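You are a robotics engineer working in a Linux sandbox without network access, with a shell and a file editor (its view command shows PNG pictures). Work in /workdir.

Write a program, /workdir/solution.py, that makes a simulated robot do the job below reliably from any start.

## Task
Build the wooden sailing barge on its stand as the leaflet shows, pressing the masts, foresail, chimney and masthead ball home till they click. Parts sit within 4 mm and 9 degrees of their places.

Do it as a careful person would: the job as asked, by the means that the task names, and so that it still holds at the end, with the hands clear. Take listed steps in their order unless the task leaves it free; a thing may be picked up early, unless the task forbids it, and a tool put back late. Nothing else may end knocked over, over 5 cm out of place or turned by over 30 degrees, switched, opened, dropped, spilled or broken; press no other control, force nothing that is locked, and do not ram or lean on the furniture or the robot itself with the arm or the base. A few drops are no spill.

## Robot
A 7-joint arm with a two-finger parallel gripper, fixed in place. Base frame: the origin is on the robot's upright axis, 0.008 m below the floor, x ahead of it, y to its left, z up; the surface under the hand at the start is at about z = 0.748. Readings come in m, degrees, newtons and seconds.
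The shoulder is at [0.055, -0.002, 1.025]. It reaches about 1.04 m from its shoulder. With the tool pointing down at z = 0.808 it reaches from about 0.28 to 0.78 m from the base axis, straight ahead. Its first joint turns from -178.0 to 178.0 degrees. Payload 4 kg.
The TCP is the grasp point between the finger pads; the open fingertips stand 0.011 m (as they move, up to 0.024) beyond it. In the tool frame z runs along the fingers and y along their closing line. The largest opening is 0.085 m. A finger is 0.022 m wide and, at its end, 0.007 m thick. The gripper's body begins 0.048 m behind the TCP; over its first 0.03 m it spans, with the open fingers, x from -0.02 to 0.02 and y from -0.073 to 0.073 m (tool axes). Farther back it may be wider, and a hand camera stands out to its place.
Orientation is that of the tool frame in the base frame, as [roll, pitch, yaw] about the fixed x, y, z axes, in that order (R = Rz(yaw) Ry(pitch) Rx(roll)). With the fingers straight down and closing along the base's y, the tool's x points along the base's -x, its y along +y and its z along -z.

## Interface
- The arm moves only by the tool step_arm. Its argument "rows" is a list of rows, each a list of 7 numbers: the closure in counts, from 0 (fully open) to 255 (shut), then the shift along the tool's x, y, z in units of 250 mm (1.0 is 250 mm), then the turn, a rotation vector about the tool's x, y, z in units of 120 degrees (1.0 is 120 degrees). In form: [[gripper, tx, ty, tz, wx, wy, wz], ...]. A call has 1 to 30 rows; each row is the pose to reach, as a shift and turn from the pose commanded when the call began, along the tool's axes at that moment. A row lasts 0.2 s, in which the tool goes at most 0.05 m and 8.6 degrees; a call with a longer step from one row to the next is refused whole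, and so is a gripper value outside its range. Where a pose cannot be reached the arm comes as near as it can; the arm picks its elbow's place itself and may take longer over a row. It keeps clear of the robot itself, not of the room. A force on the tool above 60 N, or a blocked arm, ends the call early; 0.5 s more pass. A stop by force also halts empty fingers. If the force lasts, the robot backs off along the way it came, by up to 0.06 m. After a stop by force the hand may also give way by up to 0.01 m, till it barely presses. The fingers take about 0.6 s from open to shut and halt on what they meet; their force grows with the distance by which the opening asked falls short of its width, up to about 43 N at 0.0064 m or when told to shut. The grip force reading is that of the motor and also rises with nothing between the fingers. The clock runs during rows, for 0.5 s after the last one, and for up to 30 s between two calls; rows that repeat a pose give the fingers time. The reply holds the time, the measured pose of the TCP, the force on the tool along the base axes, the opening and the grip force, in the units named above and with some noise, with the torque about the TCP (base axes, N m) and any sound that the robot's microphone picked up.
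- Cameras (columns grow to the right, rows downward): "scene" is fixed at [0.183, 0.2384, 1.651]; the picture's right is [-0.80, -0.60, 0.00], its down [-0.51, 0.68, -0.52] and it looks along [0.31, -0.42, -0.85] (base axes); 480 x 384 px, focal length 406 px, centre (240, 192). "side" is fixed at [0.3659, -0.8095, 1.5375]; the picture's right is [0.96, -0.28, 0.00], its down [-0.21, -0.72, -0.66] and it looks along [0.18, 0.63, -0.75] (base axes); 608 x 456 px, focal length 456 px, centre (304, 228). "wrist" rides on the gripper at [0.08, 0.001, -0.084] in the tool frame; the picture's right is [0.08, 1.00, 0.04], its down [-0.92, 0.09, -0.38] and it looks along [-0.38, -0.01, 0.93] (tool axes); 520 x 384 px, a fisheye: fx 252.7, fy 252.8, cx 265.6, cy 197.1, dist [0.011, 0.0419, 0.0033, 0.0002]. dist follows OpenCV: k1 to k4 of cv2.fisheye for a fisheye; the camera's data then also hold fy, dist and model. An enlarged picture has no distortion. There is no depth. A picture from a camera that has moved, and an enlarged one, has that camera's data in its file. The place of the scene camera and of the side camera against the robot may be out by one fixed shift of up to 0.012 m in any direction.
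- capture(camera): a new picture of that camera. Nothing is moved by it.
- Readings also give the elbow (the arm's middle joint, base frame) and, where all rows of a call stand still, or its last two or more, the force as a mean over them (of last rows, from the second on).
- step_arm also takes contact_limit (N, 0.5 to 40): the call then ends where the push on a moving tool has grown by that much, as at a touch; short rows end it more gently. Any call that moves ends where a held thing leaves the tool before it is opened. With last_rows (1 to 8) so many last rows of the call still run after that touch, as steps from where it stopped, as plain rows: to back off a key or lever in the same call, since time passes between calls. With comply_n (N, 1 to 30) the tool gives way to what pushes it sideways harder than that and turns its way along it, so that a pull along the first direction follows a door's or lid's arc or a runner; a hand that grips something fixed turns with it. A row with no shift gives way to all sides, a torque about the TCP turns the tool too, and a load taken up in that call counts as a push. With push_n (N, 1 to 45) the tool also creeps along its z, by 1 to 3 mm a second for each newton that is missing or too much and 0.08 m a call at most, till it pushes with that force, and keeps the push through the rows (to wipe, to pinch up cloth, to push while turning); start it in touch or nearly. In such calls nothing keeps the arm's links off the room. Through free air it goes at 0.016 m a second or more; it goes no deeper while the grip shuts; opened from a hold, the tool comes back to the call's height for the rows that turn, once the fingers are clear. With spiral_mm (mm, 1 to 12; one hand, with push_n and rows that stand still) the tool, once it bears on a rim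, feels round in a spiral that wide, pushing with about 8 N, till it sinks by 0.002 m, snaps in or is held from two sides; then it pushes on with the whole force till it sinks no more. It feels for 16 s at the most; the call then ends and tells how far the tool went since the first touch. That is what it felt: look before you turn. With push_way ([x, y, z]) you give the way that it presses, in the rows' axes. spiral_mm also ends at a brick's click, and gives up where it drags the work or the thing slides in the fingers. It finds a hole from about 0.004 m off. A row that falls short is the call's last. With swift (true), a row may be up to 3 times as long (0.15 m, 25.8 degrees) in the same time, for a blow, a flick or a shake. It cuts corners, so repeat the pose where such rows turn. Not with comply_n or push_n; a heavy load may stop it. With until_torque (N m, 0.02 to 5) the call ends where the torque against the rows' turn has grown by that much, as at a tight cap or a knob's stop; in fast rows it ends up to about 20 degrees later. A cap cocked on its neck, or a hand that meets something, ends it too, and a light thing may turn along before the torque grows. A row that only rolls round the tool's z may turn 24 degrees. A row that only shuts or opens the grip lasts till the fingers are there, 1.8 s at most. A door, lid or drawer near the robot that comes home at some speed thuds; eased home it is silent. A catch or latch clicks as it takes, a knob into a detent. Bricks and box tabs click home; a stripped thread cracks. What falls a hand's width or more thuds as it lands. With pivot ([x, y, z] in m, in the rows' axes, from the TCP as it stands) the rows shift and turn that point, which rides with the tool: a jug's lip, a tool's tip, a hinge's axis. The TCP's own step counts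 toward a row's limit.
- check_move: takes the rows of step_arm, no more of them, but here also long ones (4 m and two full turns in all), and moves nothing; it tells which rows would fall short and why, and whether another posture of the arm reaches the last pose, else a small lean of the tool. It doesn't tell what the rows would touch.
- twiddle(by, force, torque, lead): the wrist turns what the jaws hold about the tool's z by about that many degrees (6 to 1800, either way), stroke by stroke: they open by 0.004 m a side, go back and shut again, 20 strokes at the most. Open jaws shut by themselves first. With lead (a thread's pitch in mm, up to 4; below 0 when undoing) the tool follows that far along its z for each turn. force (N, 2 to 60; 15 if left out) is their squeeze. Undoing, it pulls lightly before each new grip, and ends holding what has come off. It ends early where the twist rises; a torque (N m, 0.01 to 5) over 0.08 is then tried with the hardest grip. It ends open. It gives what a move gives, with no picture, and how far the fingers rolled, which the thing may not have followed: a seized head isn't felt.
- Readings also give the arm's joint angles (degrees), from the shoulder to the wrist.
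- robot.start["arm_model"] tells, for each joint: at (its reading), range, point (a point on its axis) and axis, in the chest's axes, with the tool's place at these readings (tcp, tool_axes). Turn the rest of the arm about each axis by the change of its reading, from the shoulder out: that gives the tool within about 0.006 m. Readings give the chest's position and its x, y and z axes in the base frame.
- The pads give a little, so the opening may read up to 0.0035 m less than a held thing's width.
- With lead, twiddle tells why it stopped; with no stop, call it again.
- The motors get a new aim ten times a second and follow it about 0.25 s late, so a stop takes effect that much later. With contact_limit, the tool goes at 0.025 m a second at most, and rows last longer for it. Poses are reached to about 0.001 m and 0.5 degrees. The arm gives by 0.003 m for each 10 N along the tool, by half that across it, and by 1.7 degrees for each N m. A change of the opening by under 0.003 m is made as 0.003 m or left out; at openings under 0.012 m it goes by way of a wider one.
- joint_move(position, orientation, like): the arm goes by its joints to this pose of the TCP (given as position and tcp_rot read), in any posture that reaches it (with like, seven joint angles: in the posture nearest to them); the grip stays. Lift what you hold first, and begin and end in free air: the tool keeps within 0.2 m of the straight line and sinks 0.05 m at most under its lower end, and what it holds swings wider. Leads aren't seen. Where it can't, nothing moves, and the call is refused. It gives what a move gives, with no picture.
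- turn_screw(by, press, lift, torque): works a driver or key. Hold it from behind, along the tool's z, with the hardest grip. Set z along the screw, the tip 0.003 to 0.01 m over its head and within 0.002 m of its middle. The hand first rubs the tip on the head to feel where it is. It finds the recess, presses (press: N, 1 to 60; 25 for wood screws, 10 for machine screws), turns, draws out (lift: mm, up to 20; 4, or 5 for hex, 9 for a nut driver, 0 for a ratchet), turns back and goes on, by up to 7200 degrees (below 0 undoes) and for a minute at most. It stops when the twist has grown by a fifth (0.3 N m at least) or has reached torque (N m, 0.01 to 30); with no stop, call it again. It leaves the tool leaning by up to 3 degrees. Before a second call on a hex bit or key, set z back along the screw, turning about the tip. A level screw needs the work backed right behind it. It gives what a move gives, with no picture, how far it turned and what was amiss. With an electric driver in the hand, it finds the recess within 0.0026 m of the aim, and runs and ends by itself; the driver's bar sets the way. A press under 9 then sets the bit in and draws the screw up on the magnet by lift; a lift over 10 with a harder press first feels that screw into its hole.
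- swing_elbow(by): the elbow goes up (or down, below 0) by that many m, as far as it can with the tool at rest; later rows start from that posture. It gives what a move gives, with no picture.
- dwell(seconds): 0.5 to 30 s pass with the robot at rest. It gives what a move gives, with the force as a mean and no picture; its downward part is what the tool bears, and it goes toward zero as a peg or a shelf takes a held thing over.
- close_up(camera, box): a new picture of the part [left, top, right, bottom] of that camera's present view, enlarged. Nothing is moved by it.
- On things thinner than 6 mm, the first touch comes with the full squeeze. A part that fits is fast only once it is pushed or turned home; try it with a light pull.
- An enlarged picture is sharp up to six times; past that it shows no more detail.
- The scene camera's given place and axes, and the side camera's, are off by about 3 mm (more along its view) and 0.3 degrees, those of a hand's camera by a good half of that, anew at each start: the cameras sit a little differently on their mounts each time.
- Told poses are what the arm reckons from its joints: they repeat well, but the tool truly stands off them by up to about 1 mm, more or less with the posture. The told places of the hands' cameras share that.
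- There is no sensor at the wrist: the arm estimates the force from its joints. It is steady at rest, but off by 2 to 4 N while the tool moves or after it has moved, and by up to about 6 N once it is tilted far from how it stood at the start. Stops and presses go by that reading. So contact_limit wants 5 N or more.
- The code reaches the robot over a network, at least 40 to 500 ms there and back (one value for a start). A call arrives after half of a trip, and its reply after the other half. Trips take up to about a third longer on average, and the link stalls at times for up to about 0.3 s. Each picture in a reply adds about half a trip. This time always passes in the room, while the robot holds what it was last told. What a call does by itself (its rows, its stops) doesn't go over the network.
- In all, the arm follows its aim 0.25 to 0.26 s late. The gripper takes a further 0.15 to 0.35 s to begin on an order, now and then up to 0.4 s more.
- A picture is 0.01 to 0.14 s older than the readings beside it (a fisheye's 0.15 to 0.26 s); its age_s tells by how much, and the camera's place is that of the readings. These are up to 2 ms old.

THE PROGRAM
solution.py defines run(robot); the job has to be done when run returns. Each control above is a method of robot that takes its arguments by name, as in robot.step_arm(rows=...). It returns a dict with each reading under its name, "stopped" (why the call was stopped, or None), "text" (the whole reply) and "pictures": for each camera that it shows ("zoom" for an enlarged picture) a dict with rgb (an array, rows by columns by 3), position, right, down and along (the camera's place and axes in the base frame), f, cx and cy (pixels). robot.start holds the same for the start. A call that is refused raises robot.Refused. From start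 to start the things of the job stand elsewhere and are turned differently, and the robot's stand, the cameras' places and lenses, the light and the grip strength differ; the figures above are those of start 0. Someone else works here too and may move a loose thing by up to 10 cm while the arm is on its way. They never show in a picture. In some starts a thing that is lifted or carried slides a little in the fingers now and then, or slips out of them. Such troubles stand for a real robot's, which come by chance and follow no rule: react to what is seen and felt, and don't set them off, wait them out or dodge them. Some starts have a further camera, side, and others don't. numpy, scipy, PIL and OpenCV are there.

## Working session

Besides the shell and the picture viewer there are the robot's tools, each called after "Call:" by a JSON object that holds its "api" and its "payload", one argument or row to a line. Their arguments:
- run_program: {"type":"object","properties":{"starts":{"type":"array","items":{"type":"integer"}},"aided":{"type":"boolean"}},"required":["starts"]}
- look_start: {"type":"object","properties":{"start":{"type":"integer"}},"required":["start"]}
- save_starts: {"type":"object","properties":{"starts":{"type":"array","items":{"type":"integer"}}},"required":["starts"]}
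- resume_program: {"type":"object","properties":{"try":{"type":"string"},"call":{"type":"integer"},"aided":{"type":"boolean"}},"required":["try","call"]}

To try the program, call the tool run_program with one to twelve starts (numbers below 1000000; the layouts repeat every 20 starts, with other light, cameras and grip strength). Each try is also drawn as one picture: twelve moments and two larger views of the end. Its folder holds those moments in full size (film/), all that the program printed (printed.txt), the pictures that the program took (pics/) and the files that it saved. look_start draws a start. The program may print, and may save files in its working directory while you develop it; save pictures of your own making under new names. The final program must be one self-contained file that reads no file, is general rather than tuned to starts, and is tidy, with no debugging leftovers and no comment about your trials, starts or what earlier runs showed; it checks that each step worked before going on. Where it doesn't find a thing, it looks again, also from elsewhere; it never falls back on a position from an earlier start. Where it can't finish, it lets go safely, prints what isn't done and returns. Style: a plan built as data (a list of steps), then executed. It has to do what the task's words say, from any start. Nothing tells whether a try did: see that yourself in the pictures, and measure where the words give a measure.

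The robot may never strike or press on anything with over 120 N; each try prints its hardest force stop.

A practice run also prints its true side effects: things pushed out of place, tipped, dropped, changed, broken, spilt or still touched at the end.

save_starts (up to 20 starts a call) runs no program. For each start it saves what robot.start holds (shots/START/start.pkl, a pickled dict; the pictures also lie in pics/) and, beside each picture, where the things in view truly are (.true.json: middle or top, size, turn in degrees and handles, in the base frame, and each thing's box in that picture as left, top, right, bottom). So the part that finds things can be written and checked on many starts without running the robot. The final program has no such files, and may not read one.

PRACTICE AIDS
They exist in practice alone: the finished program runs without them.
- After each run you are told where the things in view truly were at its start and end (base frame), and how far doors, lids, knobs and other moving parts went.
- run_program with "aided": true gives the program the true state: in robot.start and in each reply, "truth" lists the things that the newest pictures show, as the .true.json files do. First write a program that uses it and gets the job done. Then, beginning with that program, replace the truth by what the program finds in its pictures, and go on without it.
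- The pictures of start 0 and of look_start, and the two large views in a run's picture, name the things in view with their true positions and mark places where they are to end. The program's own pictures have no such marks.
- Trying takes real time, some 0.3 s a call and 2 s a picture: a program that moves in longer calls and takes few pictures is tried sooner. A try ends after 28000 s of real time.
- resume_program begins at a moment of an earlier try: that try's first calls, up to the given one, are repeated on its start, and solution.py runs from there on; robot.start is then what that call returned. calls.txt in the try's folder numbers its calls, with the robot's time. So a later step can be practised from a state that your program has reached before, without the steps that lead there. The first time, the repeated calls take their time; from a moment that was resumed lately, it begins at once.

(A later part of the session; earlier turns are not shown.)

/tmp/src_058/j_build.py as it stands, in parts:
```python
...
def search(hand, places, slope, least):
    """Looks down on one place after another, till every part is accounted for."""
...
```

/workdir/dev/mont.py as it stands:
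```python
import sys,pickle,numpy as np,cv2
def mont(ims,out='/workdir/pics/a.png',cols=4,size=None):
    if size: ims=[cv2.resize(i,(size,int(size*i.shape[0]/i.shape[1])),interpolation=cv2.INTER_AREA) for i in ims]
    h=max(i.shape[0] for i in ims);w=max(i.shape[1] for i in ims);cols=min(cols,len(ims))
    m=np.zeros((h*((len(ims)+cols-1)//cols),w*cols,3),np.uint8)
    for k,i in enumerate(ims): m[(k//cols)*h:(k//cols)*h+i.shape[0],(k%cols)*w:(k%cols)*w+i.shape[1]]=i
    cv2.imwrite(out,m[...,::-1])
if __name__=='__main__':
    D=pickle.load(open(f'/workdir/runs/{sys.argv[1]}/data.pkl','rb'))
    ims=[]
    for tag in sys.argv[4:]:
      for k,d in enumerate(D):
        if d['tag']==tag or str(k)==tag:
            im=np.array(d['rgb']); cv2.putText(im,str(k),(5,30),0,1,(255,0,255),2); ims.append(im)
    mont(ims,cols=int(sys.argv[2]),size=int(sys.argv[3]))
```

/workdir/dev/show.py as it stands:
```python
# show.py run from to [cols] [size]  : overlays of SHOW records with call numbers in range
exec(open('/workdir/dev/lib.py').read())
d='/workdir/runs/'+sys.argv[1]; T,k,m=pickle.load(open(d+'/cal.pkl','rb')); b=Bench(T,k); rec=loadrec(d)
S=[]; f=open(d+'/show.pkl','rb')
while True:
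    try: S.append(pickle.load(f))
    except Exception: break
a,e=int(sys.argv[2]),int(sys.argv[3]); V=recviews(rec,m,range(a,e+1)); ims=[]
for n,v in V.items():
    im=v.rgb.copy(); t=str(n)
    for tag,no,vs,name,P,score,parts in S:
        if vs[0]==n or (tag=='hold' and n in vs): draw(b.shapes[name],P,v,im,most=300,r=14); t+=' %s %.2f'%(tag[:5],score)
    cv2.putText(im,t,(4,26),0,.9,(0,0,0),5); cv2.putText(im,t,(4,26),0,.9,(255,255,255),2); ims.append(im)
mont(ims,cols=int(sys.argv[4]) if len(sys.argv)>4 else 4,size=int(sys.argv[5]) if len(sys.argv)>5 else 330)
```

```bash
cd /workdir && sed -n 360,673p src/j_build.py
```

```text
# ---------------------------------------------------------------- seating

PRESSES = (11, 15, 20, 25, 31, 38, 45, 45, 45)


def track_boat(hand, step, view):
    """Shifts the boat to where a picture shows a step's host; tells whether it does show near its last place.

    A camera that looks level cannot tell how far away the host is, so the boat keeps its distance then.
    """
    bench = hand.bench
    host, place, axes = bench.host(step), np.multiply(step.place, bench.scale), bench.hull.pose[:3, :3]
    prior = trust((2, 1, 0.03), (0.03, 0.03, 0.15) if host is bench.hull else 0.5, axes)
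    blockers = bench.blockers(host, bench.board)
    fits = []
    for slide in (0, -2.5, 2.5):
        T = fit_pose(host.shape, shifted(host.pose, slide * axes[:, 0]), [view], prior, (2.0, 1.2, 0.6), host.pose, place,
                     2000, blockers)
        fits.append((edge_support(host.shape, T, [view], blockers) - 0.03 * abs(slide), T))
    support, T = max(fits, key=lambda fit: fit[0])
    shift, sight = (apply(T, place) - apply(host.pose, place)) * (X + Y), unit(apply(T, place) - view.eye)
    shift -= np.interp(angle(sight, -Z), (65, 78), (0, 1)) * (shift @ sight) * sight * (X + Y)
    LOG('host', host.name, np.array([f[0] for f in fits]), shift, 'boat', bench.local(bench.hull.pose[:3, 3] + shift))  # DEV
    if support < 0.55:
        return False
    for thing in bench.boat():
        thing.pose = shifted(thing.pose, shift)
    return True


def line_up(hand, step, variant):
    """Brings the held part just over its seat, by sight; before one that clicks, those that it shuts in are checked."""
    bench, part = hand.bench, hand.held
    above = pose((0, 0, KIT[step.part].lead * bench.scale + HOVER)) @ variant

    def picture():
        return hand.zoom(part.pose[:3, 3] - HOVER * Z, np.clip(part.shape.radius + 15, 38, 58))

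    def in_order():
        views = [hand.zoom(part.pose[:3, 3], 150)] if step.clicks else []
        return not any(is_amiss(bench, other, views) for other in bench.boat()[1:] if apart(other.pose, part.pose)[0] < 120)

    for looked_round in (False, True):
        hand.travel(shifted(bench.seat(step) @ above, 2 * HOVER * Z) @ inverse(hand.hold))
        view = picture()
        if (track_boat(hand, step, view) and in_order()) or looked_round:
            break
        look_over(hand)
        if bench.due()[0] is not step:
            raise Trouble("an earlier part has left its seat")
    for _ in range(4):
        check_hold(hand, view)
        LOG('line_up', part.pose[:3, 3] - (bench.seat(step) @ above)[:3, 3], apart(bench.seat(step) @ above, part.pose)[1])  # DEV
        if max(apart(bench.seat(step) @ above, part.pose)) < 1.5:
            return
        hand.move(bench.seat(step) @ above @ inverse(hand.hold), contact_limit=8)
        view = picture()
        track_boat(hand, step, view)


def is_near(T, seat, step):
    """Whether a pose is as near a step's seat as the play of the peg allows, or as a part stands before its click."""
    shift, swing = apart(T, seat)
    return shift < 2.5 + 3 * step.clicks and swing < 8


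def sits(hand, part, step, variant):
    """Whether a part shows on its seat; in doubt it is looked at from a second side."""
    bench, shape = hand.bench, part.shape
    half = min(shape.radius + 25, 85)
    views = [hand.zoom(part.middle(), half)]
    while True:
        if not track_boat(hand, step, views[-1]) and len(views) == 1:
            find_boat_again(hand)
        seat, blockers = bench.seat(step) @ variant, bench.blockers(part)
        prior = trust((0.3, 0.3, 3) if len(views) == 1 else 3, 3)
        starts = [seat, part.pose, shifted(seat, 5 * Z)] + [seat @ pose(rotation=turn(Z, yaw)) for yaw in (-6, -3, 3, 6)]
        fits = [fit_pose(shape, T, views, prior, (1.2, 0.8) if T is seat else (3, 1.5, 0.8), seat, np.zeros(3), blockers=blockers)
                for T in starts]
        part.pose = max(fits, key=lambda T: agreement(shape, T, views, blockers) - apart(T, seat)[0] / 100)
        part.score = agreement(shape, part.pose, views, blockers)
        LOG('inspect', part.name, len(views), part.score, (inverse(seat) @ part.pose)[:3, 3], turn_vector((inverse(seat) @ part.pose)[:3, :3]))  # DEV
        SHOW('inspect', views[::-1], part)  # DEV
        if part.score > LIKELY and is_near(part.pose, seat, step):
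            return True
        if len(views) > 1:
            return False
        aslant = np.sign((views[0].eye - part.middle()) @ bench.hull.pose[:3, 0]) * 0.4
        views.append(hand.look(part.middle(), half, 150 + half, bench.hull.pose[:3, :3] @ (aslant, 0.9, -1)))


def grip_in_place(hand, part):
    """Shuts the fingers on a part that is on the boat, by preference on its axis; returns the move."""
    reach = Reach(hand, part, alike(part.name, part.pose), grasps_of(part.name, hand.bench.scale))
    reach.costs += np.linalg.norm((reach.tools[..., :2, :] @ (0, 0, fingertip(0) - 6, 1) - part.pose[:2, 3]), axis=-1) / 5
    move = cheapest([reach])
    if move is None:
        raise Trouble("there is no room to grasp it")
    LOG('regrip', part.name, move.cost, hand.polar(move.start @ move.grasp).round(), 'tip', apply(move.grasp, (0, 0, fingertip(move.width))).round())  # DEV
    hand.travel(move.start @ move.grasp @ pose((0, 0, -STANDOFF)))
    close_on(hand, move)
    return move


def square_up(hand, part):
    with contextlib.suppress(Trouble):
        let_go(hand, grip_in_place(hand, part).opening)


def touch_top(hand, part):
    """Sets the shut fingertips on the top of a part that is on the boat; returns the tool's height with the part home."""
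    move = cheapest([Reach(hand, part, part.pose[None], pushes_of(part.shape))])
    if move is None:
        raise Trouble("there is no room for the fingers over it")
    point_at(hand, move)
    hand.touch_down(shifted(hand.aim, -3.5 * Z), 8.0)
    return (move.start @ move.grasp)[2, 3] - PUSH_GAP


def press_top(hand, part, foot=None):
    hand.press(PRESSES, touch_top(hand, part) - 4, foot)
    hand.move(shifted(hand.aim, 4 * HOVER * Z), 8)


def rock_top(hand, part):
    press_top(hand, part, part.pose)


def rock_in_grip(hand, part):
    move = grip_in_place(hand, part)
    hand.press(PRESSES, hand.tool[2, 3] - 9, part.pose)
    let_go(hand, move.opening)


def press_briefly(hand, part):
    """Beyond the stand's ends a steady push tips the boat: short pushes, each a little deeper, are over before it does."""
    touch_top(hand, part)
    top = hand.tool
    for depth in (8, 10, 12, 14, 16, 18, 20, 22):
        hand.move(shifted(top, 4 * HOVER * Z))
        hand.follow([shifted(top, height * Z) for height in (-depth, -8, 0, 4 * HOVER)])
        LOG('inspect brief', depth, hand.clicked, hand.stopped)  # DEV
        if hand.clicked or hand.stopped:
            break
    hand.move(shifted(top, 4 * HOVER * Z))


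def make_fast(hand, part, step, variant):
    """Checks that a part sits on its seat; presses it in one way after another till it clicks, or squares it if askew."""
    overhangs = abs(step.place[0]) > STAND
    ways = [press_top] + ([press_briefly] * overhangs + [rock_in_grip, rock_top]) * 2 if step.clicks else [square_up]
    while True:
        if not sits(hand, part, step, variant) and not hand.clicked:
            raise Trouble("it did not stay on its seat")
        seen, part.pose = part.middle(), hand.bench.seat(step) @ variant
        askew = bool(ways) and np.linalg.norm(seen - part.middle()) > 3
        if hand.clicked or not (step.clicks or askew):
            return
        if not ways:
            raise Trouble("it does not click home")
        ways.pop(0)(hand, part)
        hand.set_fingers(FULL_OPENING)


def straighten(hand, mast, step):
    """Pressing can shift the boat on the board: takes it by a mast that is home, and shifts it back."""
    bench = hand.bench

    def astray():
        return (mast.pose[:3, 3] - bench.at(step.place)) * (X + Y)

    for _ in range(2):
        LOG('astray', astray())  # DEV
        if np.linalg.norm(astray()) < 2.5:
            return
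        move = grip_in_place(hand, mast)
        hand.move(shifted(hand.aim, -astray()), 1.5, contact_limit=15)
        let_go(hand, move.opening)
        hand.set_fingers(FULL_OPENING)
        find_boat_again(hand)


# ---------------------------------------------------------------- working through the plan

def in_the_way(later, part, step):
    """Whether a loose part lies where the growing boat would cover it or shut it in."""
    bench = later.bench
    x, y, _ = bench.local(part.cloud()).T
    if upheld(bench, part) or y.max() < -130:
        return False
    if ((x > -225) & (x < 185) & (y > -62)).any():
        return True
    try:
        return plan_move(later, part, bench.seat(step))[0].cost > 8
    except Trouble:
        return True


def set_aside(hand, step):
    """Takes a step's part out of the boat's way, if it lies there."""
    later = foreseeing(hand, step)
    part = next((part for part in hand.bench.loose(step.part) if in_the_way(later, part, step)), None)
    if part:
        take(hand, part, hand.bench.seat(step), later)
        put_down(hand, plan_move(hand, part, hand.bench.seat(step), later=later)[0])
    return True


def bring_to_seat(hand, part, step):
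    """Puts a part on its seat and tells which way round, or else puts it down for a new grasp and returns None."""
    bench = hand.bench
    take(hand, part, bench.seat(step))
    for feel in (False, False, True):
        move, final = plan_move(hand, part, bench.seat(step))
        if not final:
            return put_down(hand, move)
        offset = inverse(bench.seat(step)) @ move.goal
        variant = pose(rotation=offset[:3, :3])
        line_up(hand, step, variant)
        if insert(hand, bench.seat(step) @ offset, feel, offset[2, 3]):
            break
    else:
        raise Trouble("it does not go onto its seat")
    if step.clicks and not hand.clicked:
        on_axis = np.linalg.norm((hand.pinch() - part.pose[:3, 3])[:2]) < 10
        hand.press(PRESSES if on_axis else PRESSES[:1], (bench.seat(step) @ variant @ inverse(hand.hold))[2, 3] - 3)
    let_go(hand, move.release)
    hand.set_fingers(FULL_OPENING)
    return variant


def fit_part(hand, step):
    """One go at a step; tells whether the part is seated. One that has dropped right onto its seat is left there."""
    bench, part = hand.bench, locate(hand, step)
    variant = next((way for way in alike(part.name, np.eye(4))
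                    if part.score > LIKELY and is_near(part.pose, bench.seat(step) @ way, step)), None)
    if variant is None:
        variant = bring_to_seat(hand, part, step)
    else:
        hand.look(part.middle(), 60, 150 + part.shape.radius, bench.hull.pose[:3, :3] @ (0.3, 0.4, -1))
    if variant is None:
        return False
    make_fast(hand, part, step, variant)
    part.pose, part.seated_by, hand.clicked = bench.seat(step) @ variant, step, False
    with contextlib.suppress(Trouble, hand.robot.Refused):
        if part.name in HOLDERS:
            straighten(hand, part, step)
        if step.clicks:
            look_over(hand)
    return True


def carry_out(hand, action, step):
    """Repeats an action till it has worked or an earlier step is due again; looks afresh when it keeps failing."""
    failures, surveyed, due = 0, 0, hand.bench.due()
    for _ in range(24):
        try:
            free_hand(hand)
            if failures >= surveyed + 3:
                find_boat_again(hand)
                survey(hand)
                surveyed = failures
            if hand.bench.due() != due or action(hand, step):
                return
        except Lost:
            raise
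        except (Trouble, hand.robot.Refused) as trouble:
            LOG('TROUBLE', step.part, trouble); print('TROUBLE', step.part, trouble)  # DEV
            failures += 1
            if failures > 11:
                raise Lost(trouble) from trouble
    raise Lost("no grasp leads to its seat")


def get_ready(hand, patience=2):
    """Finds the hull and the parts, starting over if that goes wrong."""
    try:
        find_hull(hand)
        measure_scene_camera(hand)
        DEVINIT(hand)  # DEV
        survey(hand)
    except (Trouble, hand.robot.Refused):
        if not patience or not hand.bench:
            raise
        hand.unwind()
        get_ready(hand, patience - 1)


def build(hand):
    get_ready(hand)
    for step in PLAN:
        with contextlib.suppress(Lost):
            carry_out(hand, set_aside, step)
    for _ in range(2 * len(PLAN)):
        if not hand.bench.due():
            return
        LOG('STEP', hand.bench.due()[0].part)  # DEV
        carry_out(hand, fit_part, hand.bench.due()[0])
    raise Lost("parts keep leaving their seats")


def run(robot):
    hand = Hand(robot)
    try:
        build(hand)
        print("The barge is built.")
    except (Trouble, robot.Refused) as trouble:
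        left = [step.part for step in (hand.bench.due() if hand.bench else PLAN)]
        print("Stopped: %s. Not done: %s." % (trouble, ", ".join(left)))
    if hand.bench:
        with contextlib.suppress(Trouble, robot.Refused):
            free_hand(hand)
            hand.travel(hand.rest())
```

```bash
cd /workdir && cat src/d_arm.py; grep -n -i -A6 'chimney' src/b_kit.py | cut -c1-200 | head -50
```

```text
# ---------------------------------------------------------------- the arm and the hand

UPPER_ARM, FOREARM, WRIST_TO_TCP = 420.8, 314.3, 309.5
FULL_OPENING = 85.2
SLACK, COCKING_COST = 8.0, 4.0
DOWNWARD = turn(X, 180)


class Trouble(Exception):
    """A step did not work out as intended."""


class Cramped(Trouble):
    """No grasp has room."""


class Lost(Trouble):
    """A step cannot be done however often it is tried."""


def ramp(value, start, end):
    """Nothing up to start, rising to one at end, and infinite beyond."""
    share = (value - start) / (end - start)
    return np.where(share > 1, np.inf, np.maximum(share, 0) ** 2)


def fingertip(opening):
    """How far the fingertips stand beyond the TCP."""
    return np.sqrt(57.5 ** 2 - (opening / 2 - 5.7) ** 2) - 32.8


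def finger_boxes(opening):
    half, tip = opening / 2, fingertip(opening)
    boxes = np.array([(-11, 11, half, half + 7.5, tip - 38, tip), (-8, 8, half, half + 14, tip - 45, tip - 4),
                      (-20, 20, min(half + 2, 8), half + 32, -60, tip - 38)]).reshape(-1, 3, 2)
    return np.concatenate([boxes, np.sort(boxes * [[1], [-1], [1]])])


def box_corners(boxes):
    return np.stack([boxes[:, range(3), ends] for ends in itertools.product((0, 1), repeat=3)], 1)


class Arm:
    """Moves the tool, and knows which poses suit the arm and how much room the hand takes."""

    def __init__(self, robot):
        self.robot = robot
        self.clicked, self.cocked = False, False
        self.note(robot.start)
        self.aim, self.rests = self.tool, 1
        self.closure = 0.0
        self.shoulder = (np.array(robot.start["chest position"]) + robot.start["arm_model"]["point"][0] * (X + Y)) * 1000
        x, y, z = apply(inverse(self.tool), np.array(robot.start["pictures"]["wrist"]["position"]) * 1000)
        self.body = np.array([(-22, 22, -75, 75, -95, -46), (-41, 41, -48, 48, -145, -62), (-52, 52, -52, 52, -350, -138),
                              (35, 96, -50, 50, -176, -128), (-63, -35, -18, 18, -125, -75),
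                              (35, x + 26, y - 21, y + 21, -128, z + 13)]).reshape(-1, 3, 2)

    def note(self, reply):
        self.tool = pose(np.array(reply["position"]) * 1000,
                         Rotation.from_euler("xyz", reply["tcp_rot"], degrees=True).as_matrix())
        self.opening, self.force = reply["opening"] * 1000, np.array(reply["force"])
        self.joints, self.elbow = np.array(reply["joint angles"]), np.array(reply["elbow"]) * 1000
        self.stopped, heard = bool(reply.get("stopped")), str(reply.get("heard"))
        self.clicked = "snap" in heard or "click" in heard or (self.clicked and "pop" not in heard)

    def boxes(self, opening):
        return np.concatenate([finger_boxes(opening), self.body])

    def joints_for(self, tools, cocked):
        """The joint angles for one or more tool poses, with the elbow up and the wrist drooping or cocked back."""
        def twist(a, b, axis):
            return np.arctan2((np.cross(a, b) * axis).sum(-1), (a * b).sum(-1))

        ahead = tools[..., :3, 2]
        x, y, z = np.moveaxis(tools[..., :3, 3] - WRIST_TO_TCP * ahead - self.shoulder, -1, 0)
        bearing, out = np.arctan2(y, x), np.hypot(x, y)
        bend = np.arccos(np.clip((out ** 2 + z ** 2 - UPPER_ARM ** 2 - FOREARM ** 2) / (2 * UPPER_ARM * FOREARM), -1, 1))
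        stoop = np.arctan2(out, z) - np.arctan2(FOREARM * np.sin(bend), UPPER_ARM + FOREARM * np.cos(bend))
        outward = np.stack([np.cos(bearing), np.sin(bearing), 0 * x], -1)
        forearm = np.sin(stoop + bend)[..., None] * outward + np.cos(stoop + bend)[..., None] * Z
        hinge = unit(np.cross(forearm, ahead)) * (-1 if cocked else 1)
        return np.degrees(np.stack([bearing, stoop, 0 * x, bend, twist(np.cross(Z, outward), hinge, -forearm),
                                    twist(forearm, ahead, hinge), twist(hinge, -tools[..., :3, 1], -ahead)], -1))

    def strain(self, tools, slack=0.0, cocked=False):
        """Zero for easy poses, growing towards the arm's limits, and infinite beyond; slack widens the limits."""
        _, stoop, _, bend, *wrist = np.moveaxis(self.joints_for(tools, cocked), -1, 0)
        swivel, flex, roll = np.abs(wrist)
        ranges = [(bend, 50, 20), (bend, 118, 133 + 3 * cocked), (stoop + bend, 170, 190 + 8 * cocked), (swivel, 90, 135),
                  (flex, 32, 14), (flex, 96, 110), (roll, 115, 155)]
        return 1.5 * sum(ramp(value, easy, limit + slack * np.sign(limit - easy)) for value, easy, limit in ranges)

    def polar(self, tool):
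        """Bearing, radius and height of a pose, the tool's lean and its spin, all as seen from the shoulder."""
        x, y, _ = tool[:3, 3] - self.shoulder
        bearing = np.degrees(np.arctan2(y, x))
        rotation = turn(Z, -bearing) @ tool[:3, :3]
        lean = turn_onto(-Z, rotation[:, 2])
        front = lean.T @ rotation[:, 0]
        spin = np.degrees(np.arctan2(front[1], front[0]))
        spin += 360 * np.round((self.joints_for(tool, self.cocked)[6] - spin) / 360)
        return np.r_[bearing, np.hypot(x, y), tool[2, 3], turn_vector(lean)[:2], spin]

    def from_polar(self, values):
        bearing, radius, height, roll, pitch, spin = np.atleast_2d(values).T
        swing = Rotation.from_rotvec(bearing[:, None] * Z, degrees=True)
        lean = Rotation.from_rotvec(np.c_[roll, pitch, 0 * roll], degrees=True)
        return pose(swing.apply(np.c_[radius, 0 * radius, height]) + self.shoulder * (X + Y),
                    (swing * lean * Rotation.from_rotvec(spin[:, None] * Z, degrees=True)).as_matrix() @ DOWNWARD)

    def follow(self, poses, **options):
        """Takes the tool through the poses, one a row, and lets it settle; tells whether it got to the last."""
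        poses = list(poses) + [poses[-1]] * 2
        for rows in np.array_split(poses, (len(poses) - 1) // 30 + 1):
            steps = inverse(self.aim) @ rows
            reply = self.robot.step_arm(rows=[np.r_[self.closure, T[:3, 3] / 250, turn_vector(T[:3, :3]) / 120].tolist()
                                              for T in steps], **options)
            self.note(reply)
            self.aim = self.aim @ steps[-1]
            shift, swing = apart(self.aim, self.tool)
            if reply["stopped"] or shift > 6 or swing > 3 or "push_n" in options:
                self.aim, self.rests = self.tool, 0
                return False
            self.rests += 1
            self.aim = between(self.aim, self.tool, max(1 / self.rests, 0.25 if shift < 1.3 else 1))
        return True

    def move(self, goal, stride=25.0, **options):
        shift, swing = apart(self.aim, goal)
        count = int(max(shift / stride, swing / 7.5)) + 1
        return self.follow([between(self.aim, goal, (k + 1) / count) for k in range(count)], **options)

    def touch_down(self, goal, near):
        """Goes gently towards a pose, a little more firmly after each touch; tells whether it came that near."""
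        for limit in (6, 9, 12):
            self.move(goal, 3.0, contact_limit=limit)
            if apart(self.tool, goal)[0] < near:
                return True
        return False

    def press(self, forces, floor, foot=None, **options):
        """Pushes straight down with one force after another, till it clicks, sinks to a floor or tips; eases off.

        Under load the arm bends aside, which jams a peg: so the tool is steered back and stirred a little,
        or rocked about the peg's foot where that is given.
        """
        way, origin, unloaded, steered = (-Z @ self.aim[:3, :3]).tolist(), self.tool[:3, 3], self.force, np.zeros(3)
        if foot is None:
            sways = [pose(shift) for shift in at_height(circle(2.0, sides=10), 0)]
        else:
            roll = min(2.0, 180 / (self.tool - foot)[2, 3])
            sways = [foot @ turned_about(inverse(foot), 8 * Z, turn(X, roll * np.sin(phase)) @ turn(Z, 4 * np.sin(2 * phase)))
                     for phase in np.arange(20) * np.pi / 10]
        for count, force in enumerate(forces):
            tipping = np.linalg.norm(steered) > 11 or (foot is None and np.linalg.norm((self.force - unloaded)[:2]) > 7)
            if self.clicked or self.tool[2, 3] < floor or tipping or (count and self.stopped):
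                break
            back = (origin - self.tool[:3, 3]).clip(-3, 3) * (X + Y)
            rows = np.array([pose(), pose(), *(sways if count else []), pose()]) @ shifted(self.aim, back)
            self.follow(rows, push_n=force, push_way=way, **options)
            origin, steered = origin if count else self.tool[:3, 3], steered + back
        self.follow([shifted(self.aim, -share * steered) for share in (0.3, 0.5, 0.6, 0.6, 0.6, 0.6)], push_n=4, push_way=way)
        aside = (self.force - unloaded) * (X + Y)
        if np.linalg.norm(aside) > 4:
            self.follow([shifted(self.aim, 0.5 * aside)], push_n=4, push_way=way)

    def flipped(self):
        """Whether the wrist has bent the other way unasked."""
        return self.joints[5] < -25 and not self.cocked

    def raise_elbow(self):
        if abs(self.joints[2]) > 30:
            self.note(self.robot.swing_elbow(by=0.3))
            self.aim, self.rests = self.tool, 1

    def jump(self, goal, cocked=False):
        """Goes by the joints, ending with the elbow up."""
        self.note(self.robot.joint_move(position=(goal[:3, 3] / 1000).tolist(), like=self.joints_for(goal, cocked).tolist(),
                                        orientation=Rotation.from_matrix(goal[:3, :3]).as_euler("xyz", degrees=True).tolist()))
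        self.aim, self.rests, self.cocked = self.tool, 1, cocked

    def set_fingers(self, opening):
        closure = float(np.clip((FULL_OPENING - opening) / FULL_OPENING * 255, 0, 255))
        if closure != self.closure:
            self.closure = closure
            self.follow([self.aim])


99:    "chimney": Design(
100-        [prism("black", circle(13.47), 0, 22.16), prism("black", circle(16.35), 22.16, 26.04),
101-         mouth(circle(8.1), 0), mouth(circle(6.54), 26.04)],
102-        ROUND, 10.8, [Grip(Y, (-2, 2, -8.17, 8.17, 14, 26)), Grip(Z, (-7, 7, -6, 6, 0, 26.04), 0.5)]),
103-    "foresail": Design(
104-        [prism("wood", square(7.67), 0, 44),
105-         plate("white", [(-3.8, 33.45), (-3.8, 43.3), (-81.35, 121.6), (-74.5, 35.3)], -1.82, 1.82)],
--
143:    Step("chimney", "deck cabin", (0, 0, 20.42), True),
144-    Step("foresail", "hull", (143.28, 0, 0), True),
145-    Step("main mast", "hull", (45.63, 0, 0), True),
146-    Step("small mast", "hull", (-122.83, 0, 0), True),
147-    Step("topsail", "main mast", (0, 0, 127.5), False),
148-    Step("masthead ball", "main mast", (0, 0, 164), True),
149-]
```

```bash
cd /workdir && python3 dev/show.py 060_start245 402 423 3 460; cat dev/lib.py | head -60
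```

```text
import glob,pickle,json,sys,os,time
os.environ['OPENBLAS_NUM_THREADS']='1'
for _f in sorted(glob.glob('/workdir/src/*.py')): exec(compile(open(_f).read(),_f,'exec'))
sys.path.insert(0,'/workdir/dev')
from mont import mont
np.set_printoptions(precision=2,suppress=True,linewidth=200)
def draw(shape,T,v,im=None,col=(255,0,255),most=900,r=10):
    im=v.rgb.copy() if im is None else im
    i=shape.visible_dots(apply(inverse(T),v.eye),most)
    for u in v.project(apply(T,shape.dots[i])): cv2.circle(im,tuple(int(x) for x in np.rint(np.clip(u,-1e4,1e4)*16)),r,col,-1,cv2.LINE_AA,4)
    return im
def loadall(name):
    out=[]
    try:
        f=open(name,'rb')
        while True: out.append(pickle.load(f))
    except Exception: return out
WATCH={}
def loadrec(folder):
    WATCH.clear(); WATCH.update({w[0]:w[1:] for w in loadall(folder+'/watch.pkl')}); return loadall(folder+'/rec.pkl')
def pic(p): return dict(p,rgb=cv2.imdecode(p['rgb'],1)) if p['rgb'].ndim<3 else p
def toolof(r): return pose(np.array(r['position'])*1000,Rotation.from_euler('xyz',r['tcp_rot'],degrees=True).as_matrix())
def recviews(rec,mount=np.eye(4),which=None):
    V={}; c0=inverse(toolof(rec[0][2]))@camera_pose(rec[0][2]['pictures']['wrist'])
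    for n,(name,kw,r) in enumerate(rec):
        if 'position' in r: tool=toolof(r); op=r['opening']*1000
        if name=='close_up' and (which is None or n in which):
            if kw['camera']!='wrist':
                v=V[n]=View(pic(r['pictures']['zoom']),np.eye(4)); v.n=n; v.truth=r.get('truth')
                if n in WATCH: v.remount(WATCH[n][0]@inverse(v.told)); v.covered=cv2.imdecode(WATCH[n][1],0)
                continue
            tool=camera_pose(r['pictures']['zoom'])@inverse(c0); v=V[n]=View(pic(r['pictures']['zoom']),tool,mount); v.truth=r.get('truth'); v.n=n
            v.paint(v.covered,apply(tool,box_corners(finger_boxes(op))),1+v.f/200)
    return V
TN={'port leeboard':'leeboard','starboard leeboard':'leeboard','barrel':'toy barrel','chimney':'stove chimney'}
def things(t): return t['things'] if isinstance(t,dict) else (t or [])
def versus(p,truth):
    c=[np.array(t['centre'])*1000 for t in truth if t['name']==TN.get(p.name,p.name)]
    return min((p.middle()-x for x in c),key=np.linalg.norm) if c else None
def crop(v,shape,T,size=240,half=None,text=''):
    c=apply(T,shape.middle); half=(half or shape.radius*1.3+5)*v.zoom_at(c); u=v.project(c); k=size/2/half
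    M=np.array([[k,0,size/2-k*u[0]],[0,k,size/2-k*u[1]]]); im=cv2.warpAffine(v.rgb,M,(size,size),flags=cv2.INTER_CUBIC)
    i=shape.visible_dots(apply(inverse(T),v.eye),250)
    for q in v.project(apply(T,shape.dots[i])): cv2.circle(im,tuple(int(x) for x in np.rint((M[:,:2]@q+M[:,2])*16)),10,(255,0,255),-1,cv2.LINE_AA,4)
    cv2.putText(im,text,(2,14),0,.45,(0,0,0),3); cv2.putText(im,text,(2,14),0,.45,(255,255,255),1)
    return im
def LOG(*a): print(*[('%.2f'%x if isinstance(x,(float,np.floating)) else x) for x in a])
def SHOW(*a): pass
def TRUTH(p): return None
def fakehand(rec,b,m):
    st=dict(rec[0][2]); st['pictures']={k:pic(v) for k,v in st['pictures'].items()}
    h=Hand(type('R',(),dict(start=st))); h.bench=b; h.mount=m; return h
def state(run,call,tag=None):
    """hand, bench, part, record of the last SHOW at or before a call"""
    d='/workdir/runs/'+run; T,k,m=pickle.load(open(d+'/cal.pkl','rb')); b=Bench(T,k); rec=loadrec(d)
    S=[s for s in loadall(d+'/show.pkl') if s[1]<=call and tag in(None,s[0])][-1]
    for n,P,seated in S[6]:
        t=Thing(n,b.shapes[n],P,1.); t.seated=seated; b.parts.append(t)
    for t in b.parts:
        if t.seated and t.name=='rudder': b.hull.pose=t.pose@pose(-np.multiply(PLAN[2].place,k))
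```

View /workdir/pics/a.png

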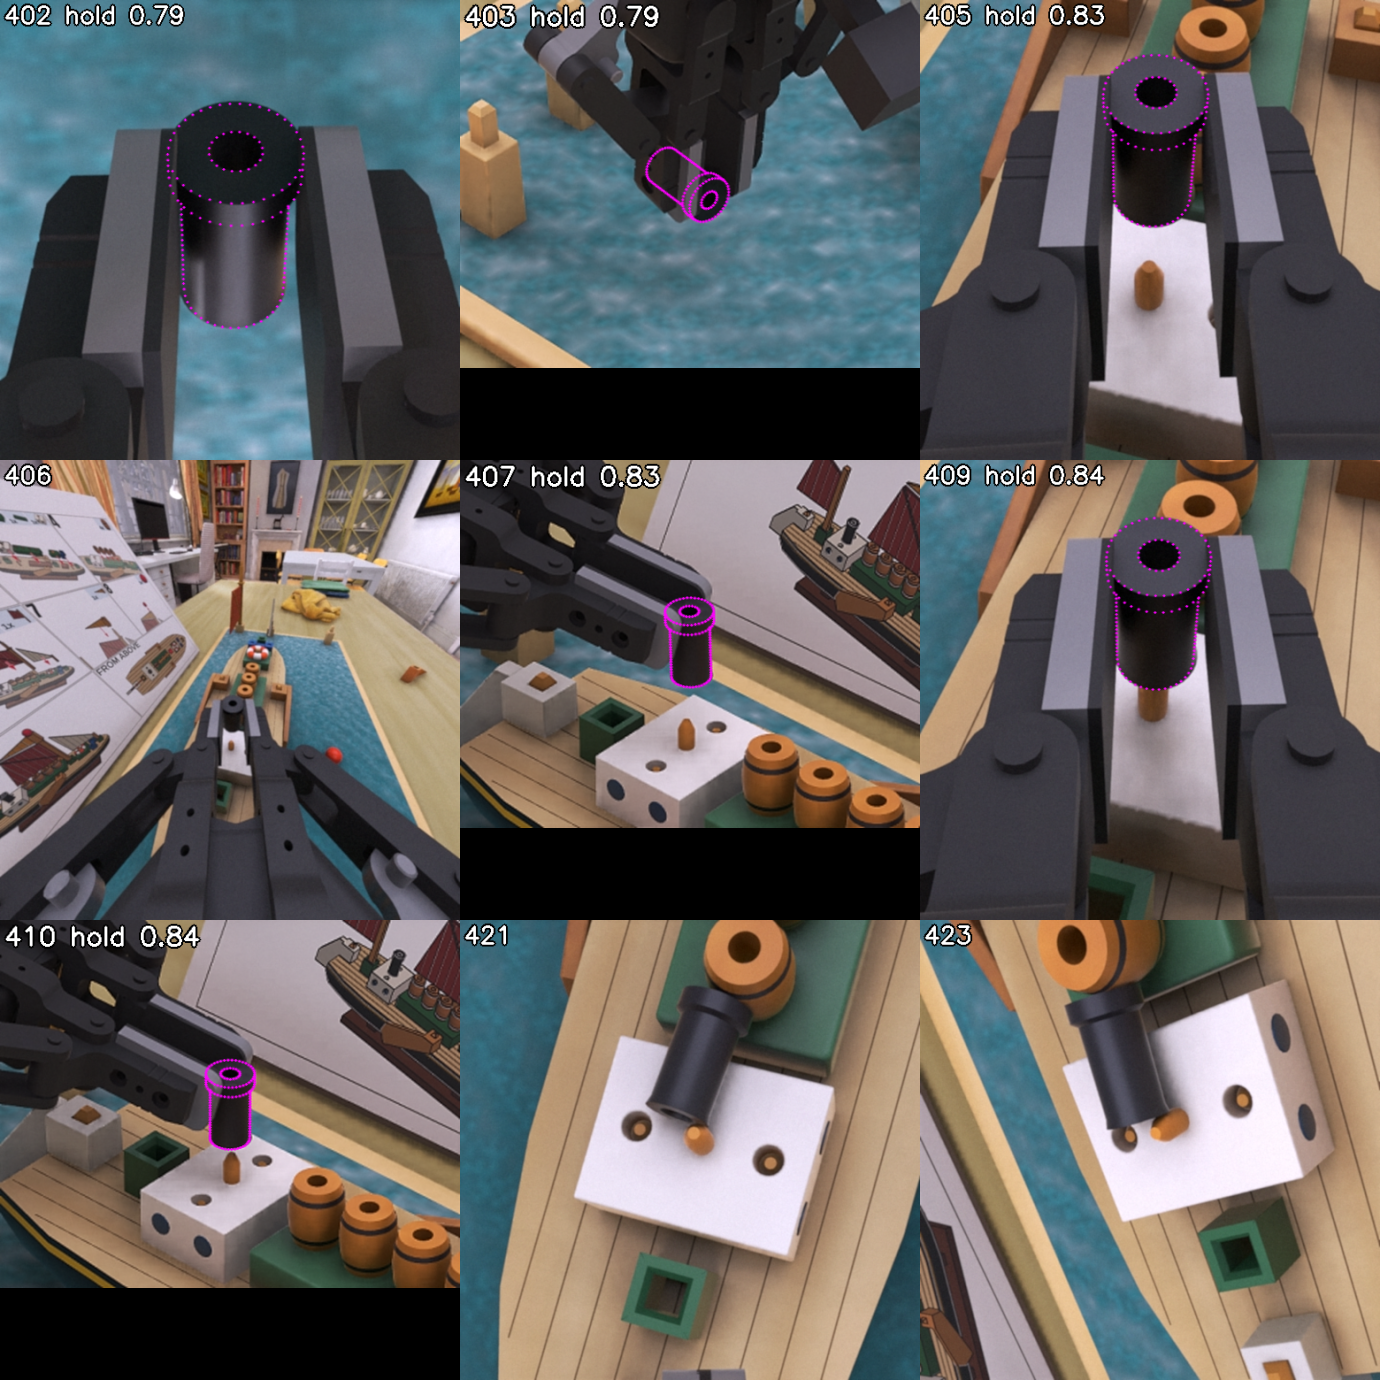

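```bash
cd /workdir && sed -n 1,150p src/g_grasp.py
```

```text
# ---------------------------------------------------------------- choosing grasps

STANDOFF, LIFT, HOVER, NUDGE, PUSH_GAP = 45.0, 32.0, 6.0, 50.0, 2.5
REGRASP_COST = 2.5
ASIDES, DEPTHS = np.arange(-18, 18.1, 1.0), np.arange(-8.2, 10.1, 1.3)

Grasps = namedtuple("Grasps", "tools widths costs")
Move = namedtuple("Move", "cost grasp width start opening goal release")


def pad_places(face, cloud, width):
    """For offsets of the fingertips across and along the tool: the share of a face that they cover, if they fit."""
    shares = np.einsum("an,dn->ad", np.clip((11 - abs(face[:, 0] - ASIDES[:, None])) / 3, 0, 1),
                       np.clip((DEPTHS[:, None] - face[:, 2]) / 3, 0, 1)) / len(face)
    for (_, half), (y0, y1), (_, end) in finger_boxes(width + 5):
        x, _, z = cloud[(cloud[:, 1] > y0 - 1.5) & (cloud[:, 1] < y1 + 1.5)].T
        beside = abs(x - ASIDES[:, None]) < half + 1.2
        behind = z - DEPTHS[:, None] < end - fingertip(width) + 1.2
        shares[beside @ behind.T] = 0
    return shares


@functools.lru_cache(maxsize=None)
def grasps_of(name, scale):
    """Tool poses in a part's frame; one costs more the less of its grip's faces the pads cover."""
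    cloud, found = Shape(KIT[name].pieces, scale).cloud, []
    for axis, box, cost in KIT[name].grips:
        across = np.abs(axis).argmax()
        frame, box = turn_onto(np.eye(3)[across], axis), np.reshape(box, (3, 2)) * scale
        centre, width = frame @ box.mean(1), np.ptp(box[across])
        face = np.array(list(itertools.product(*np.linspace(*box.T, 15, axis=1)))) @ frame.T - centre
        face, area = face[abs(face @ axis) < 0.01], np.ptp(box, axis=1).prod() / width
        for swing in [90] if KIT[name].turns == ROUND and across == 2 else np.arange(0, 360, 7.5):
            ahead = turn(axis, swing) @ frame[:, across - 1]
            rotation = np.c_[np.cross(axis, ahead), axis, ahead]
            covered = area * pad_places(face @ rotation, (cloud - centre) @ rotation, width)
            costs = (3.5 * ramp(covered / min(area, 140), 1, 0.18) + 0.4 * (1 - covered / min(area, 240)).clip(0)
                     + ASIDES[:, None] ** 2 / 200 + (-3 - DEPTHS).clip(0) / 5 + cost)
            choices = {(costs[:, d].argmin(), d) for d in range(len(DEPTHS))}
            choices |= {((costs[:, d] + 9 * (ASIDES / aside < 1)).argmin(), d)
                        for aside in (-13, -7, 7, 13) for d in range(2, len(DEPTHS), 3)}
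            for up in [rest[2] for rest in rest_turns(name) if abs(rest[2] @ axis) < 0.2 < -rest[2] @ ahead]:
                x, y, z = up @ rotation
                over_top = ASIDES[:, None] * x + DEPTHS * z - 11 * abs(x) - (width / 2 + 8) * abs(y) - ((cloud - centre) @ up).min()
                choices |= {divmod((costs + 99 * (over_top < room)).argmin(), len(DEPTHS)) for room in (1.5, 2.2)}
            for (a, d), flip in itertools.product(choices, (0, 180) if KIT[name].turns == 1 else (0,)):
                tool = pose(centre + rotation @ (ASIDES[a], 0, DEPTHS[d] - fingertip(width)), rotation @ turn(Z, flip))
                found += [(tool, width, costs[a, d])] if np.isfinite(costs[a, d]) else []
    return Grasps(*map(np.array, zip(*found)))


def pushes_of(shape):
    """Tool poses in an upright part's frame with the shut fingertips just over the top of its axis."""
    post = shape.corners[np.hypot(*shape.corners[:, :2].T) < 9]
    found = []
    for yaw, lean, ahead in itertools.product(range(0, 360, 15), range(-30, 31, 10), range(0, 12, 2)):
        rotation = turn(Z, yaw) @ turn(Y, lean) @ DOWNWARD
        height = (((post - ahead * X) @ rotation[:, 2]).min() - PUSH_GAP) / rotation[2, 2]
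        tool = pose((ahead, 0, height) - fingertip(0) * rotation[:, 2], rotation)
        overhang = (abs(apply(inverse(tool), post[:, 2].max() * Z)[:2]) - (11, 7)).max()
        if overhang < -0.9 and gap(tool, finger_boxes(0), shape.skin) > PUSH_GAP - 0.1:
            found.append((tool, 0.0, ramp(overhang, -5, 0) + (ahead + abs(lean)) / 20))
    return Grasps(*map(np.array, zip(*found)))


def nudges_of(hand, part, way):
    """Tool poses in a lying part's frame with the shut fingertips behind it, to push it one way, or else on its top."""
    cloud, fingers = part.cloud(), finger_boxes(6) + [(0, 0), (0, 0), (-STANDOFF, 0)]
    foot = np.r_[cloud[:, :2].mean(0), cloud[:, 2].min() - min(hand.bench.height(cloud).min(), 0) + PUSH_GAP]
    outward = unit((foot - hand.shoulder) * (X + Y))
    aside, ahead = 0.35 * part.shape.radius * np.cross(Z, way), 0.5 * part.shape.radius * way
    tops = [cloud[(cloud[:, 2] - np.hypot(*(cloud - spot).T[:2])).argmax()] for spot in (foot, foot + ahead)]
    starts = [(foot, -way, 0), (foot + aside, -way, 2), (foot - aside, -way, 2)] + [(np.r_[top[:2], foot[2]], Z, 3) for top in tops]
    found = []
    leans = [(0, 0), (-25, 0), (25, 0), (0, 20), (0, -20), (0, -38), (-22, -25), (22, -25)]
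    for (spot, back, cost), (roll, pitch), yaw in itertools.product(starts, leans, range(0, 360, 90)):
        lean = turn(outward, roll) @ turn(np.cross(Z, outward), pitch)
        rotation = lean @ np.c_[way, np.cross(Z, way), Z] @ turn(Z, yaw) @ DOWNWARD
        corners = box_corners(fingers).reshape(-1, 3) @ rotation.T
        tool = start = pose(spot - corners[corners[:, 2] < corners[:, 2].min() + 0.5].mean(0), rotation)
        while gap(tool, fingers, cloud, PUSH_GAP) < PUSH_GAP:
            tool = shifted(tool, 2 * back)
        found.append((inverse(part.pose) @ tool, 0.0, np.inf if tool is start else cost + np.hypot(roll, pitch) / 30))
    return Grasps(*map(np.array, zip(*found)))


def plan_nudge(hand, part):
    """The move that pushes a lying part some way towards open ground, round whatever stands in between."""
    cloud, obstacles = thinned(part.cloud() * (X + Y), 8.0), hand.bench.obstacles(part)
    walls = cKDTree(obstacles[obstacles[:, 2] > part.cloud()[:, 2].min() + 4] * (X + Y))
    shifts = level_shifts(12 * 36, 12).reshape(73, 73, 3)
    room = walls.query(cloud + shifts[:, :, None], distance_upper_bound=50)[0]
    out = abs(np.linalg.norm((part.middle() + shifts - hand.shoulder)[..., :2], axis=-1) - 490)
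    toll = 1 + (room.min(-1) < 20) + 2 * (room.min(-1) < 5) + 15 * (room < 5).mean(-1) + (out - 230).clip(0) / 30
    left = np.where((room.min(-1) > 45) & (out < 120), 0, 1e4)
    for _ in range(100):
        left = np.minimum(left, toll + cv2.erode(left, cv2.getStructuringElement(cv2.MORPH_CROSS, (3, 3))))
        left = np.minimum(left, 1.4 * toll + cv2.erode(left, np.ones((3, 3))))
    ways = at_height(circle(2, sides=16), 0)
    cells = tuple(np.rint(36 + np.multiply.outer(ways[:, :2].T, np.linspace(1, NUDGE / 12, 5))).astype(int))
    detours = (toll[cells].sum(1) + left[cells][:, -1]) / 3
    best = None
    for k in detours.argsort()[:10]:
        grasps = nudges_of(hand, part, ways[k])
        ends = [Reach(hand, part, shifted(part.pose, share * NUDGE * ways[k])[None], grasps, detours[k] / 3) for share in (0, 0.5, 1)]
        ends[0].shun(hand.tried)
        best = cheapest(ends, best.cost if best else np.inf) or best
    if best is None:
        raise Trouble("there is no room for the fingers beside it")
    return best


class Reach:
    """What each grasp costs with a part at each of some poses; the room for the hand is checked on demand.

    Without grasps, that of the held part is meant; it gets the slack that was kept in reserve when it was chosen.
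    """

    def __init__(self, hand, part, poses, grasps=None, extra=0.0):
        self.hand, self.part, self.poses = hand, part, poses
        self.grasps = grasps or Grasps(inverse(hand.hold)[None], np.array([hand.width]), np.zeros(1))
        self.held, self.slack = not grasps, 0.0 if grasps else SLACK
        points = hand.bench.obstacles(part)
        away = np.linalg.norm(points - apply(poses[0], part.shape.middle), axis=1)
        self.close = points[away < part.shape.radius + 90]
        self.points = np.concatenate([self.close, thinned(points[away < part.shape.radius + 420], 9.0)])
        self.tools = poses[:, None] @ self.grasps.tools
        slant = angle(self.tools[..., :3, 2], -Z)
        self.costs = np.where(slant > 100, np.inf, (slant / 55) ** 2) + np.reshape(extra, (-1, 1))
        for width in np.unique(self.grasps.widths):
            columns, corners = self.grasps.widths == width, box_corners(hand.boxes(width)).reshape(-1, 3)
            corners = corners[ConvexHull(corners).vertices]
            lowest = (self.tools[:, columns, 2, :3] @ corners.T).min(-1) + self.tools[:, columns, 2, 3]
            self.costs[:, columns] += np.where(lowest < hand.bench.table - self.slack, np.inf, 0)
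        tools = self.tools[np.isfinite(self.costs)]
        passing = [tools, tools @ pose((0, 0, -STANDOFF)), pose((0, 0, KIT[part.name].lead + 3 * HOVER)) @ tools]
        wrists = (False, True) if part.name in HOLDERS and part.pose[2, 2] < 0.7 < poses[0, 2, 2] or hand.cocked else (False,)
        self.costs[np.isfinite(self.costs)] += np.min([hand.strain(np.array(passing), self.slack, cocked).mean(0)
                                                       + COCKING_COST * cocked for cocked in wrists], 0)
        self.openings = {}

    def shun(self, tools):
        """Makes the grasps dearer that are like some tool poses; for shut fingers only the place counts."""
        tip = np.r_[0, 0, fingertip(0), 1]
        for tool in tools:
            aligned = np.where(self.grasps.widths > 0, self.tools[..., :3, 1] @ tool[:3, 1], 1)
            self.costs += 2 * aligned ** 2 * np.exp(-(np.linalg.norm((self.tools - tool) @ tip, axis=-1) / 10) ** 2)

    def settle(self, column):
        """Checks the cheapest pose for a grasp; tells whether it had been checked before."""
```

```bash
cd /workdir && cat > /tmp/ch.py <<'E'
import glob,re,numpy as np
rows=[]
for f in sorted(glob.glob('/workdir/runs/0[456]*/log.txt')):
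    L=open(f).read().split('\n')
    for i,l in enumerate(L):
        if l.startswith('take chimney'):
            tip=[float(x) for x in re.search(r'tip \[(.*?)\]',l).group(1).split()]
            ax=[float(x) for x in re.search(r'axis \[(.*?)\]',l).group(1).split()]
            pol=[float(x) for x in re.search(r'polar \[(.*?)\]',l).group(1).split()]
            put=[float(x) for x in re.search(r'put \[(.*?)\]',l).group(1).split()]
            if abs(ax[2])>.5: continue
            slid=None; out=[]; pr=0
            for m in L[i+1:]:
                if m.startswith('take') or m.startswith('STEP'): break
                if m.startswith('hold chimney') and slid is None: slid=[float(x) for x in re.search(r'slid \[(.*?)\]',m).group(1).split()]
                if m.startswith('TROUBLE'): out.append(m[16:40])
                if m.startswith('point'): out.append('top')
                if m.startswith('insert'): out.append('ins')
                g=re.search(r"push_n': (\d+)",m)
                if g: pr=max(pr,int(g.group(1)))
            rows.append((f.split('/')[-2],round(np.hypot(*tip[:2])),tip[2],round(np.hypot(*pol[3:5])),round(np.hypot(*put[3:5])),slid and slid[2],pr,out))
side=[r for r in rows if r[4]>45]
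print(len(rows),len(side))
import collections
print(collections.Counter((r[1],r[3]) for r in side))
s=np.array([r[5] for r in side if r[5] is not None]); print('slid z',np.percentile(s,[0,10,50,90,100]))
print(collections.Counter(r[6] for r in side))
for r in rows:
    if r[7] not in (['ins'],[]): print(r)
print(sorted([(round(r[1]-r[5],1),r[6]) for r in side if r[5] is not None and r[7]==['ins']])[:15])
E
python3 /tmp/ch.py | cut -c1-260 | head -40
```

```text
99 94
Counter({(3, 12): 22, (2, 19): 7, (3, 11): 7, (1, 20): 6, (2, 21): 6, (3, 14): 5, (1, 19): 5, (3, 4): 5, (2, 12): 5, (1, 36): 4, (2, 20): 3, (2, 29): 3, (1, 16): 2, (1, 21): 2, (2, 14): 2, (1, 15): 2, (0, 27): 2, (4, 12): 1, (1, 18): 1, (2, 30): 1, (3, 19): 1,
slid z [-1.77  -0.649 -0.095  0.717  1.71 ]
Counter({11: 27, 15: 17, 31: 14, 20: 12, 25: 11, 0: 7, 38: 5, 6: 1})
('042_start123', 4, 26.0, 12, 75, 0.9, 25, ['ins', 'it slipped out of the fi'])
('042_start123', 1, 14.0, 8, 8, 0.01, 0, ['an earlier part has left'])
('042_start124', 3, 18.0, 12, 75, 0.08, 0, ['an earlier part has left'])
('042_start124', 3, 18.0, 12, 75, -0.11, 25, ['ins', 'top'])
('042_start130', 3, 16.0, 12, 74, 0.11, 0, ['it slipped out of the fi'])
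('047_start150', 3, 17.0, 12, 75, 0.38, 20, ['ins', 'top'])
('049_start158', 1, 16.0, 36, 60, -1.49, 31, ['ins', 'top'])
('049_start163', 3, 26.0, 4, 82, 1.21, 0, ['it slipped out of the fi', 'there is no room for the', 'there is no room for the', 'there is no room for the', 'there is no room for the', 'there is no room for the', 'there is no room for the', 'there is no room for
('052_start191', 1, 14.0, 21, 68, 0.53, 31, ['ins', 'top', 'top'])
('053_start190', 3, 15.0, 12, 75, -0.13, 0, ['it slipped out of the fi'])
('053_start192', 3, 18.0, 12, 75, -0.1, 31, ['ins', 'top'])
('053_start198', 1, 16.0, 36, 60, -0.18, 31, ['ins', 'top'])
('053_start222', 3, 17.0, 11, 75, -0.24, 6, ['it slipped out of the fi', 'top', 'there is no room to gras', 'it is no longer where it', 'top', 'there is no room to gras', 'it is no longer where it'])
('053_start222', 1, 14.0, 34, 52, -0.6, 38, ['ins', 'top'])
('054_start206', 1, 14.0, 20, 67, -0.15, 31, ['ins', 'top'])
('054_start208', 2, 16.0, 20, 68, 0.54, 31, ['ins', 'top', 'top'])
('054_start213', 1, 20.0, 15, 82, -1.74, 0, ['it slipped out of the fi'])
('058_start217', 2, 15.0, 29, 68, 0.25, 38, ['ins', 'top'])
('058_start219', 1, 14.0, 20, 68, -0.32, 25, ['ins', 'top'])
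('060_start245', 3, 17.0, 11, 75, 1.71, 20, ['ins', 'it slipped out of the fi', 'there is no clear way fo'])
[(-0.1, 11), (0.4, 20), (0.6, 31), (0.9, 15), (1.0, 15), (1.0, 38), (1.1, 11), (1.1, 11), (1.1, 11), (1.1, 11), (1.1, 15), (1.1, 15), (1.1, 15), (1.2, 0), (1.2, 11)]
```

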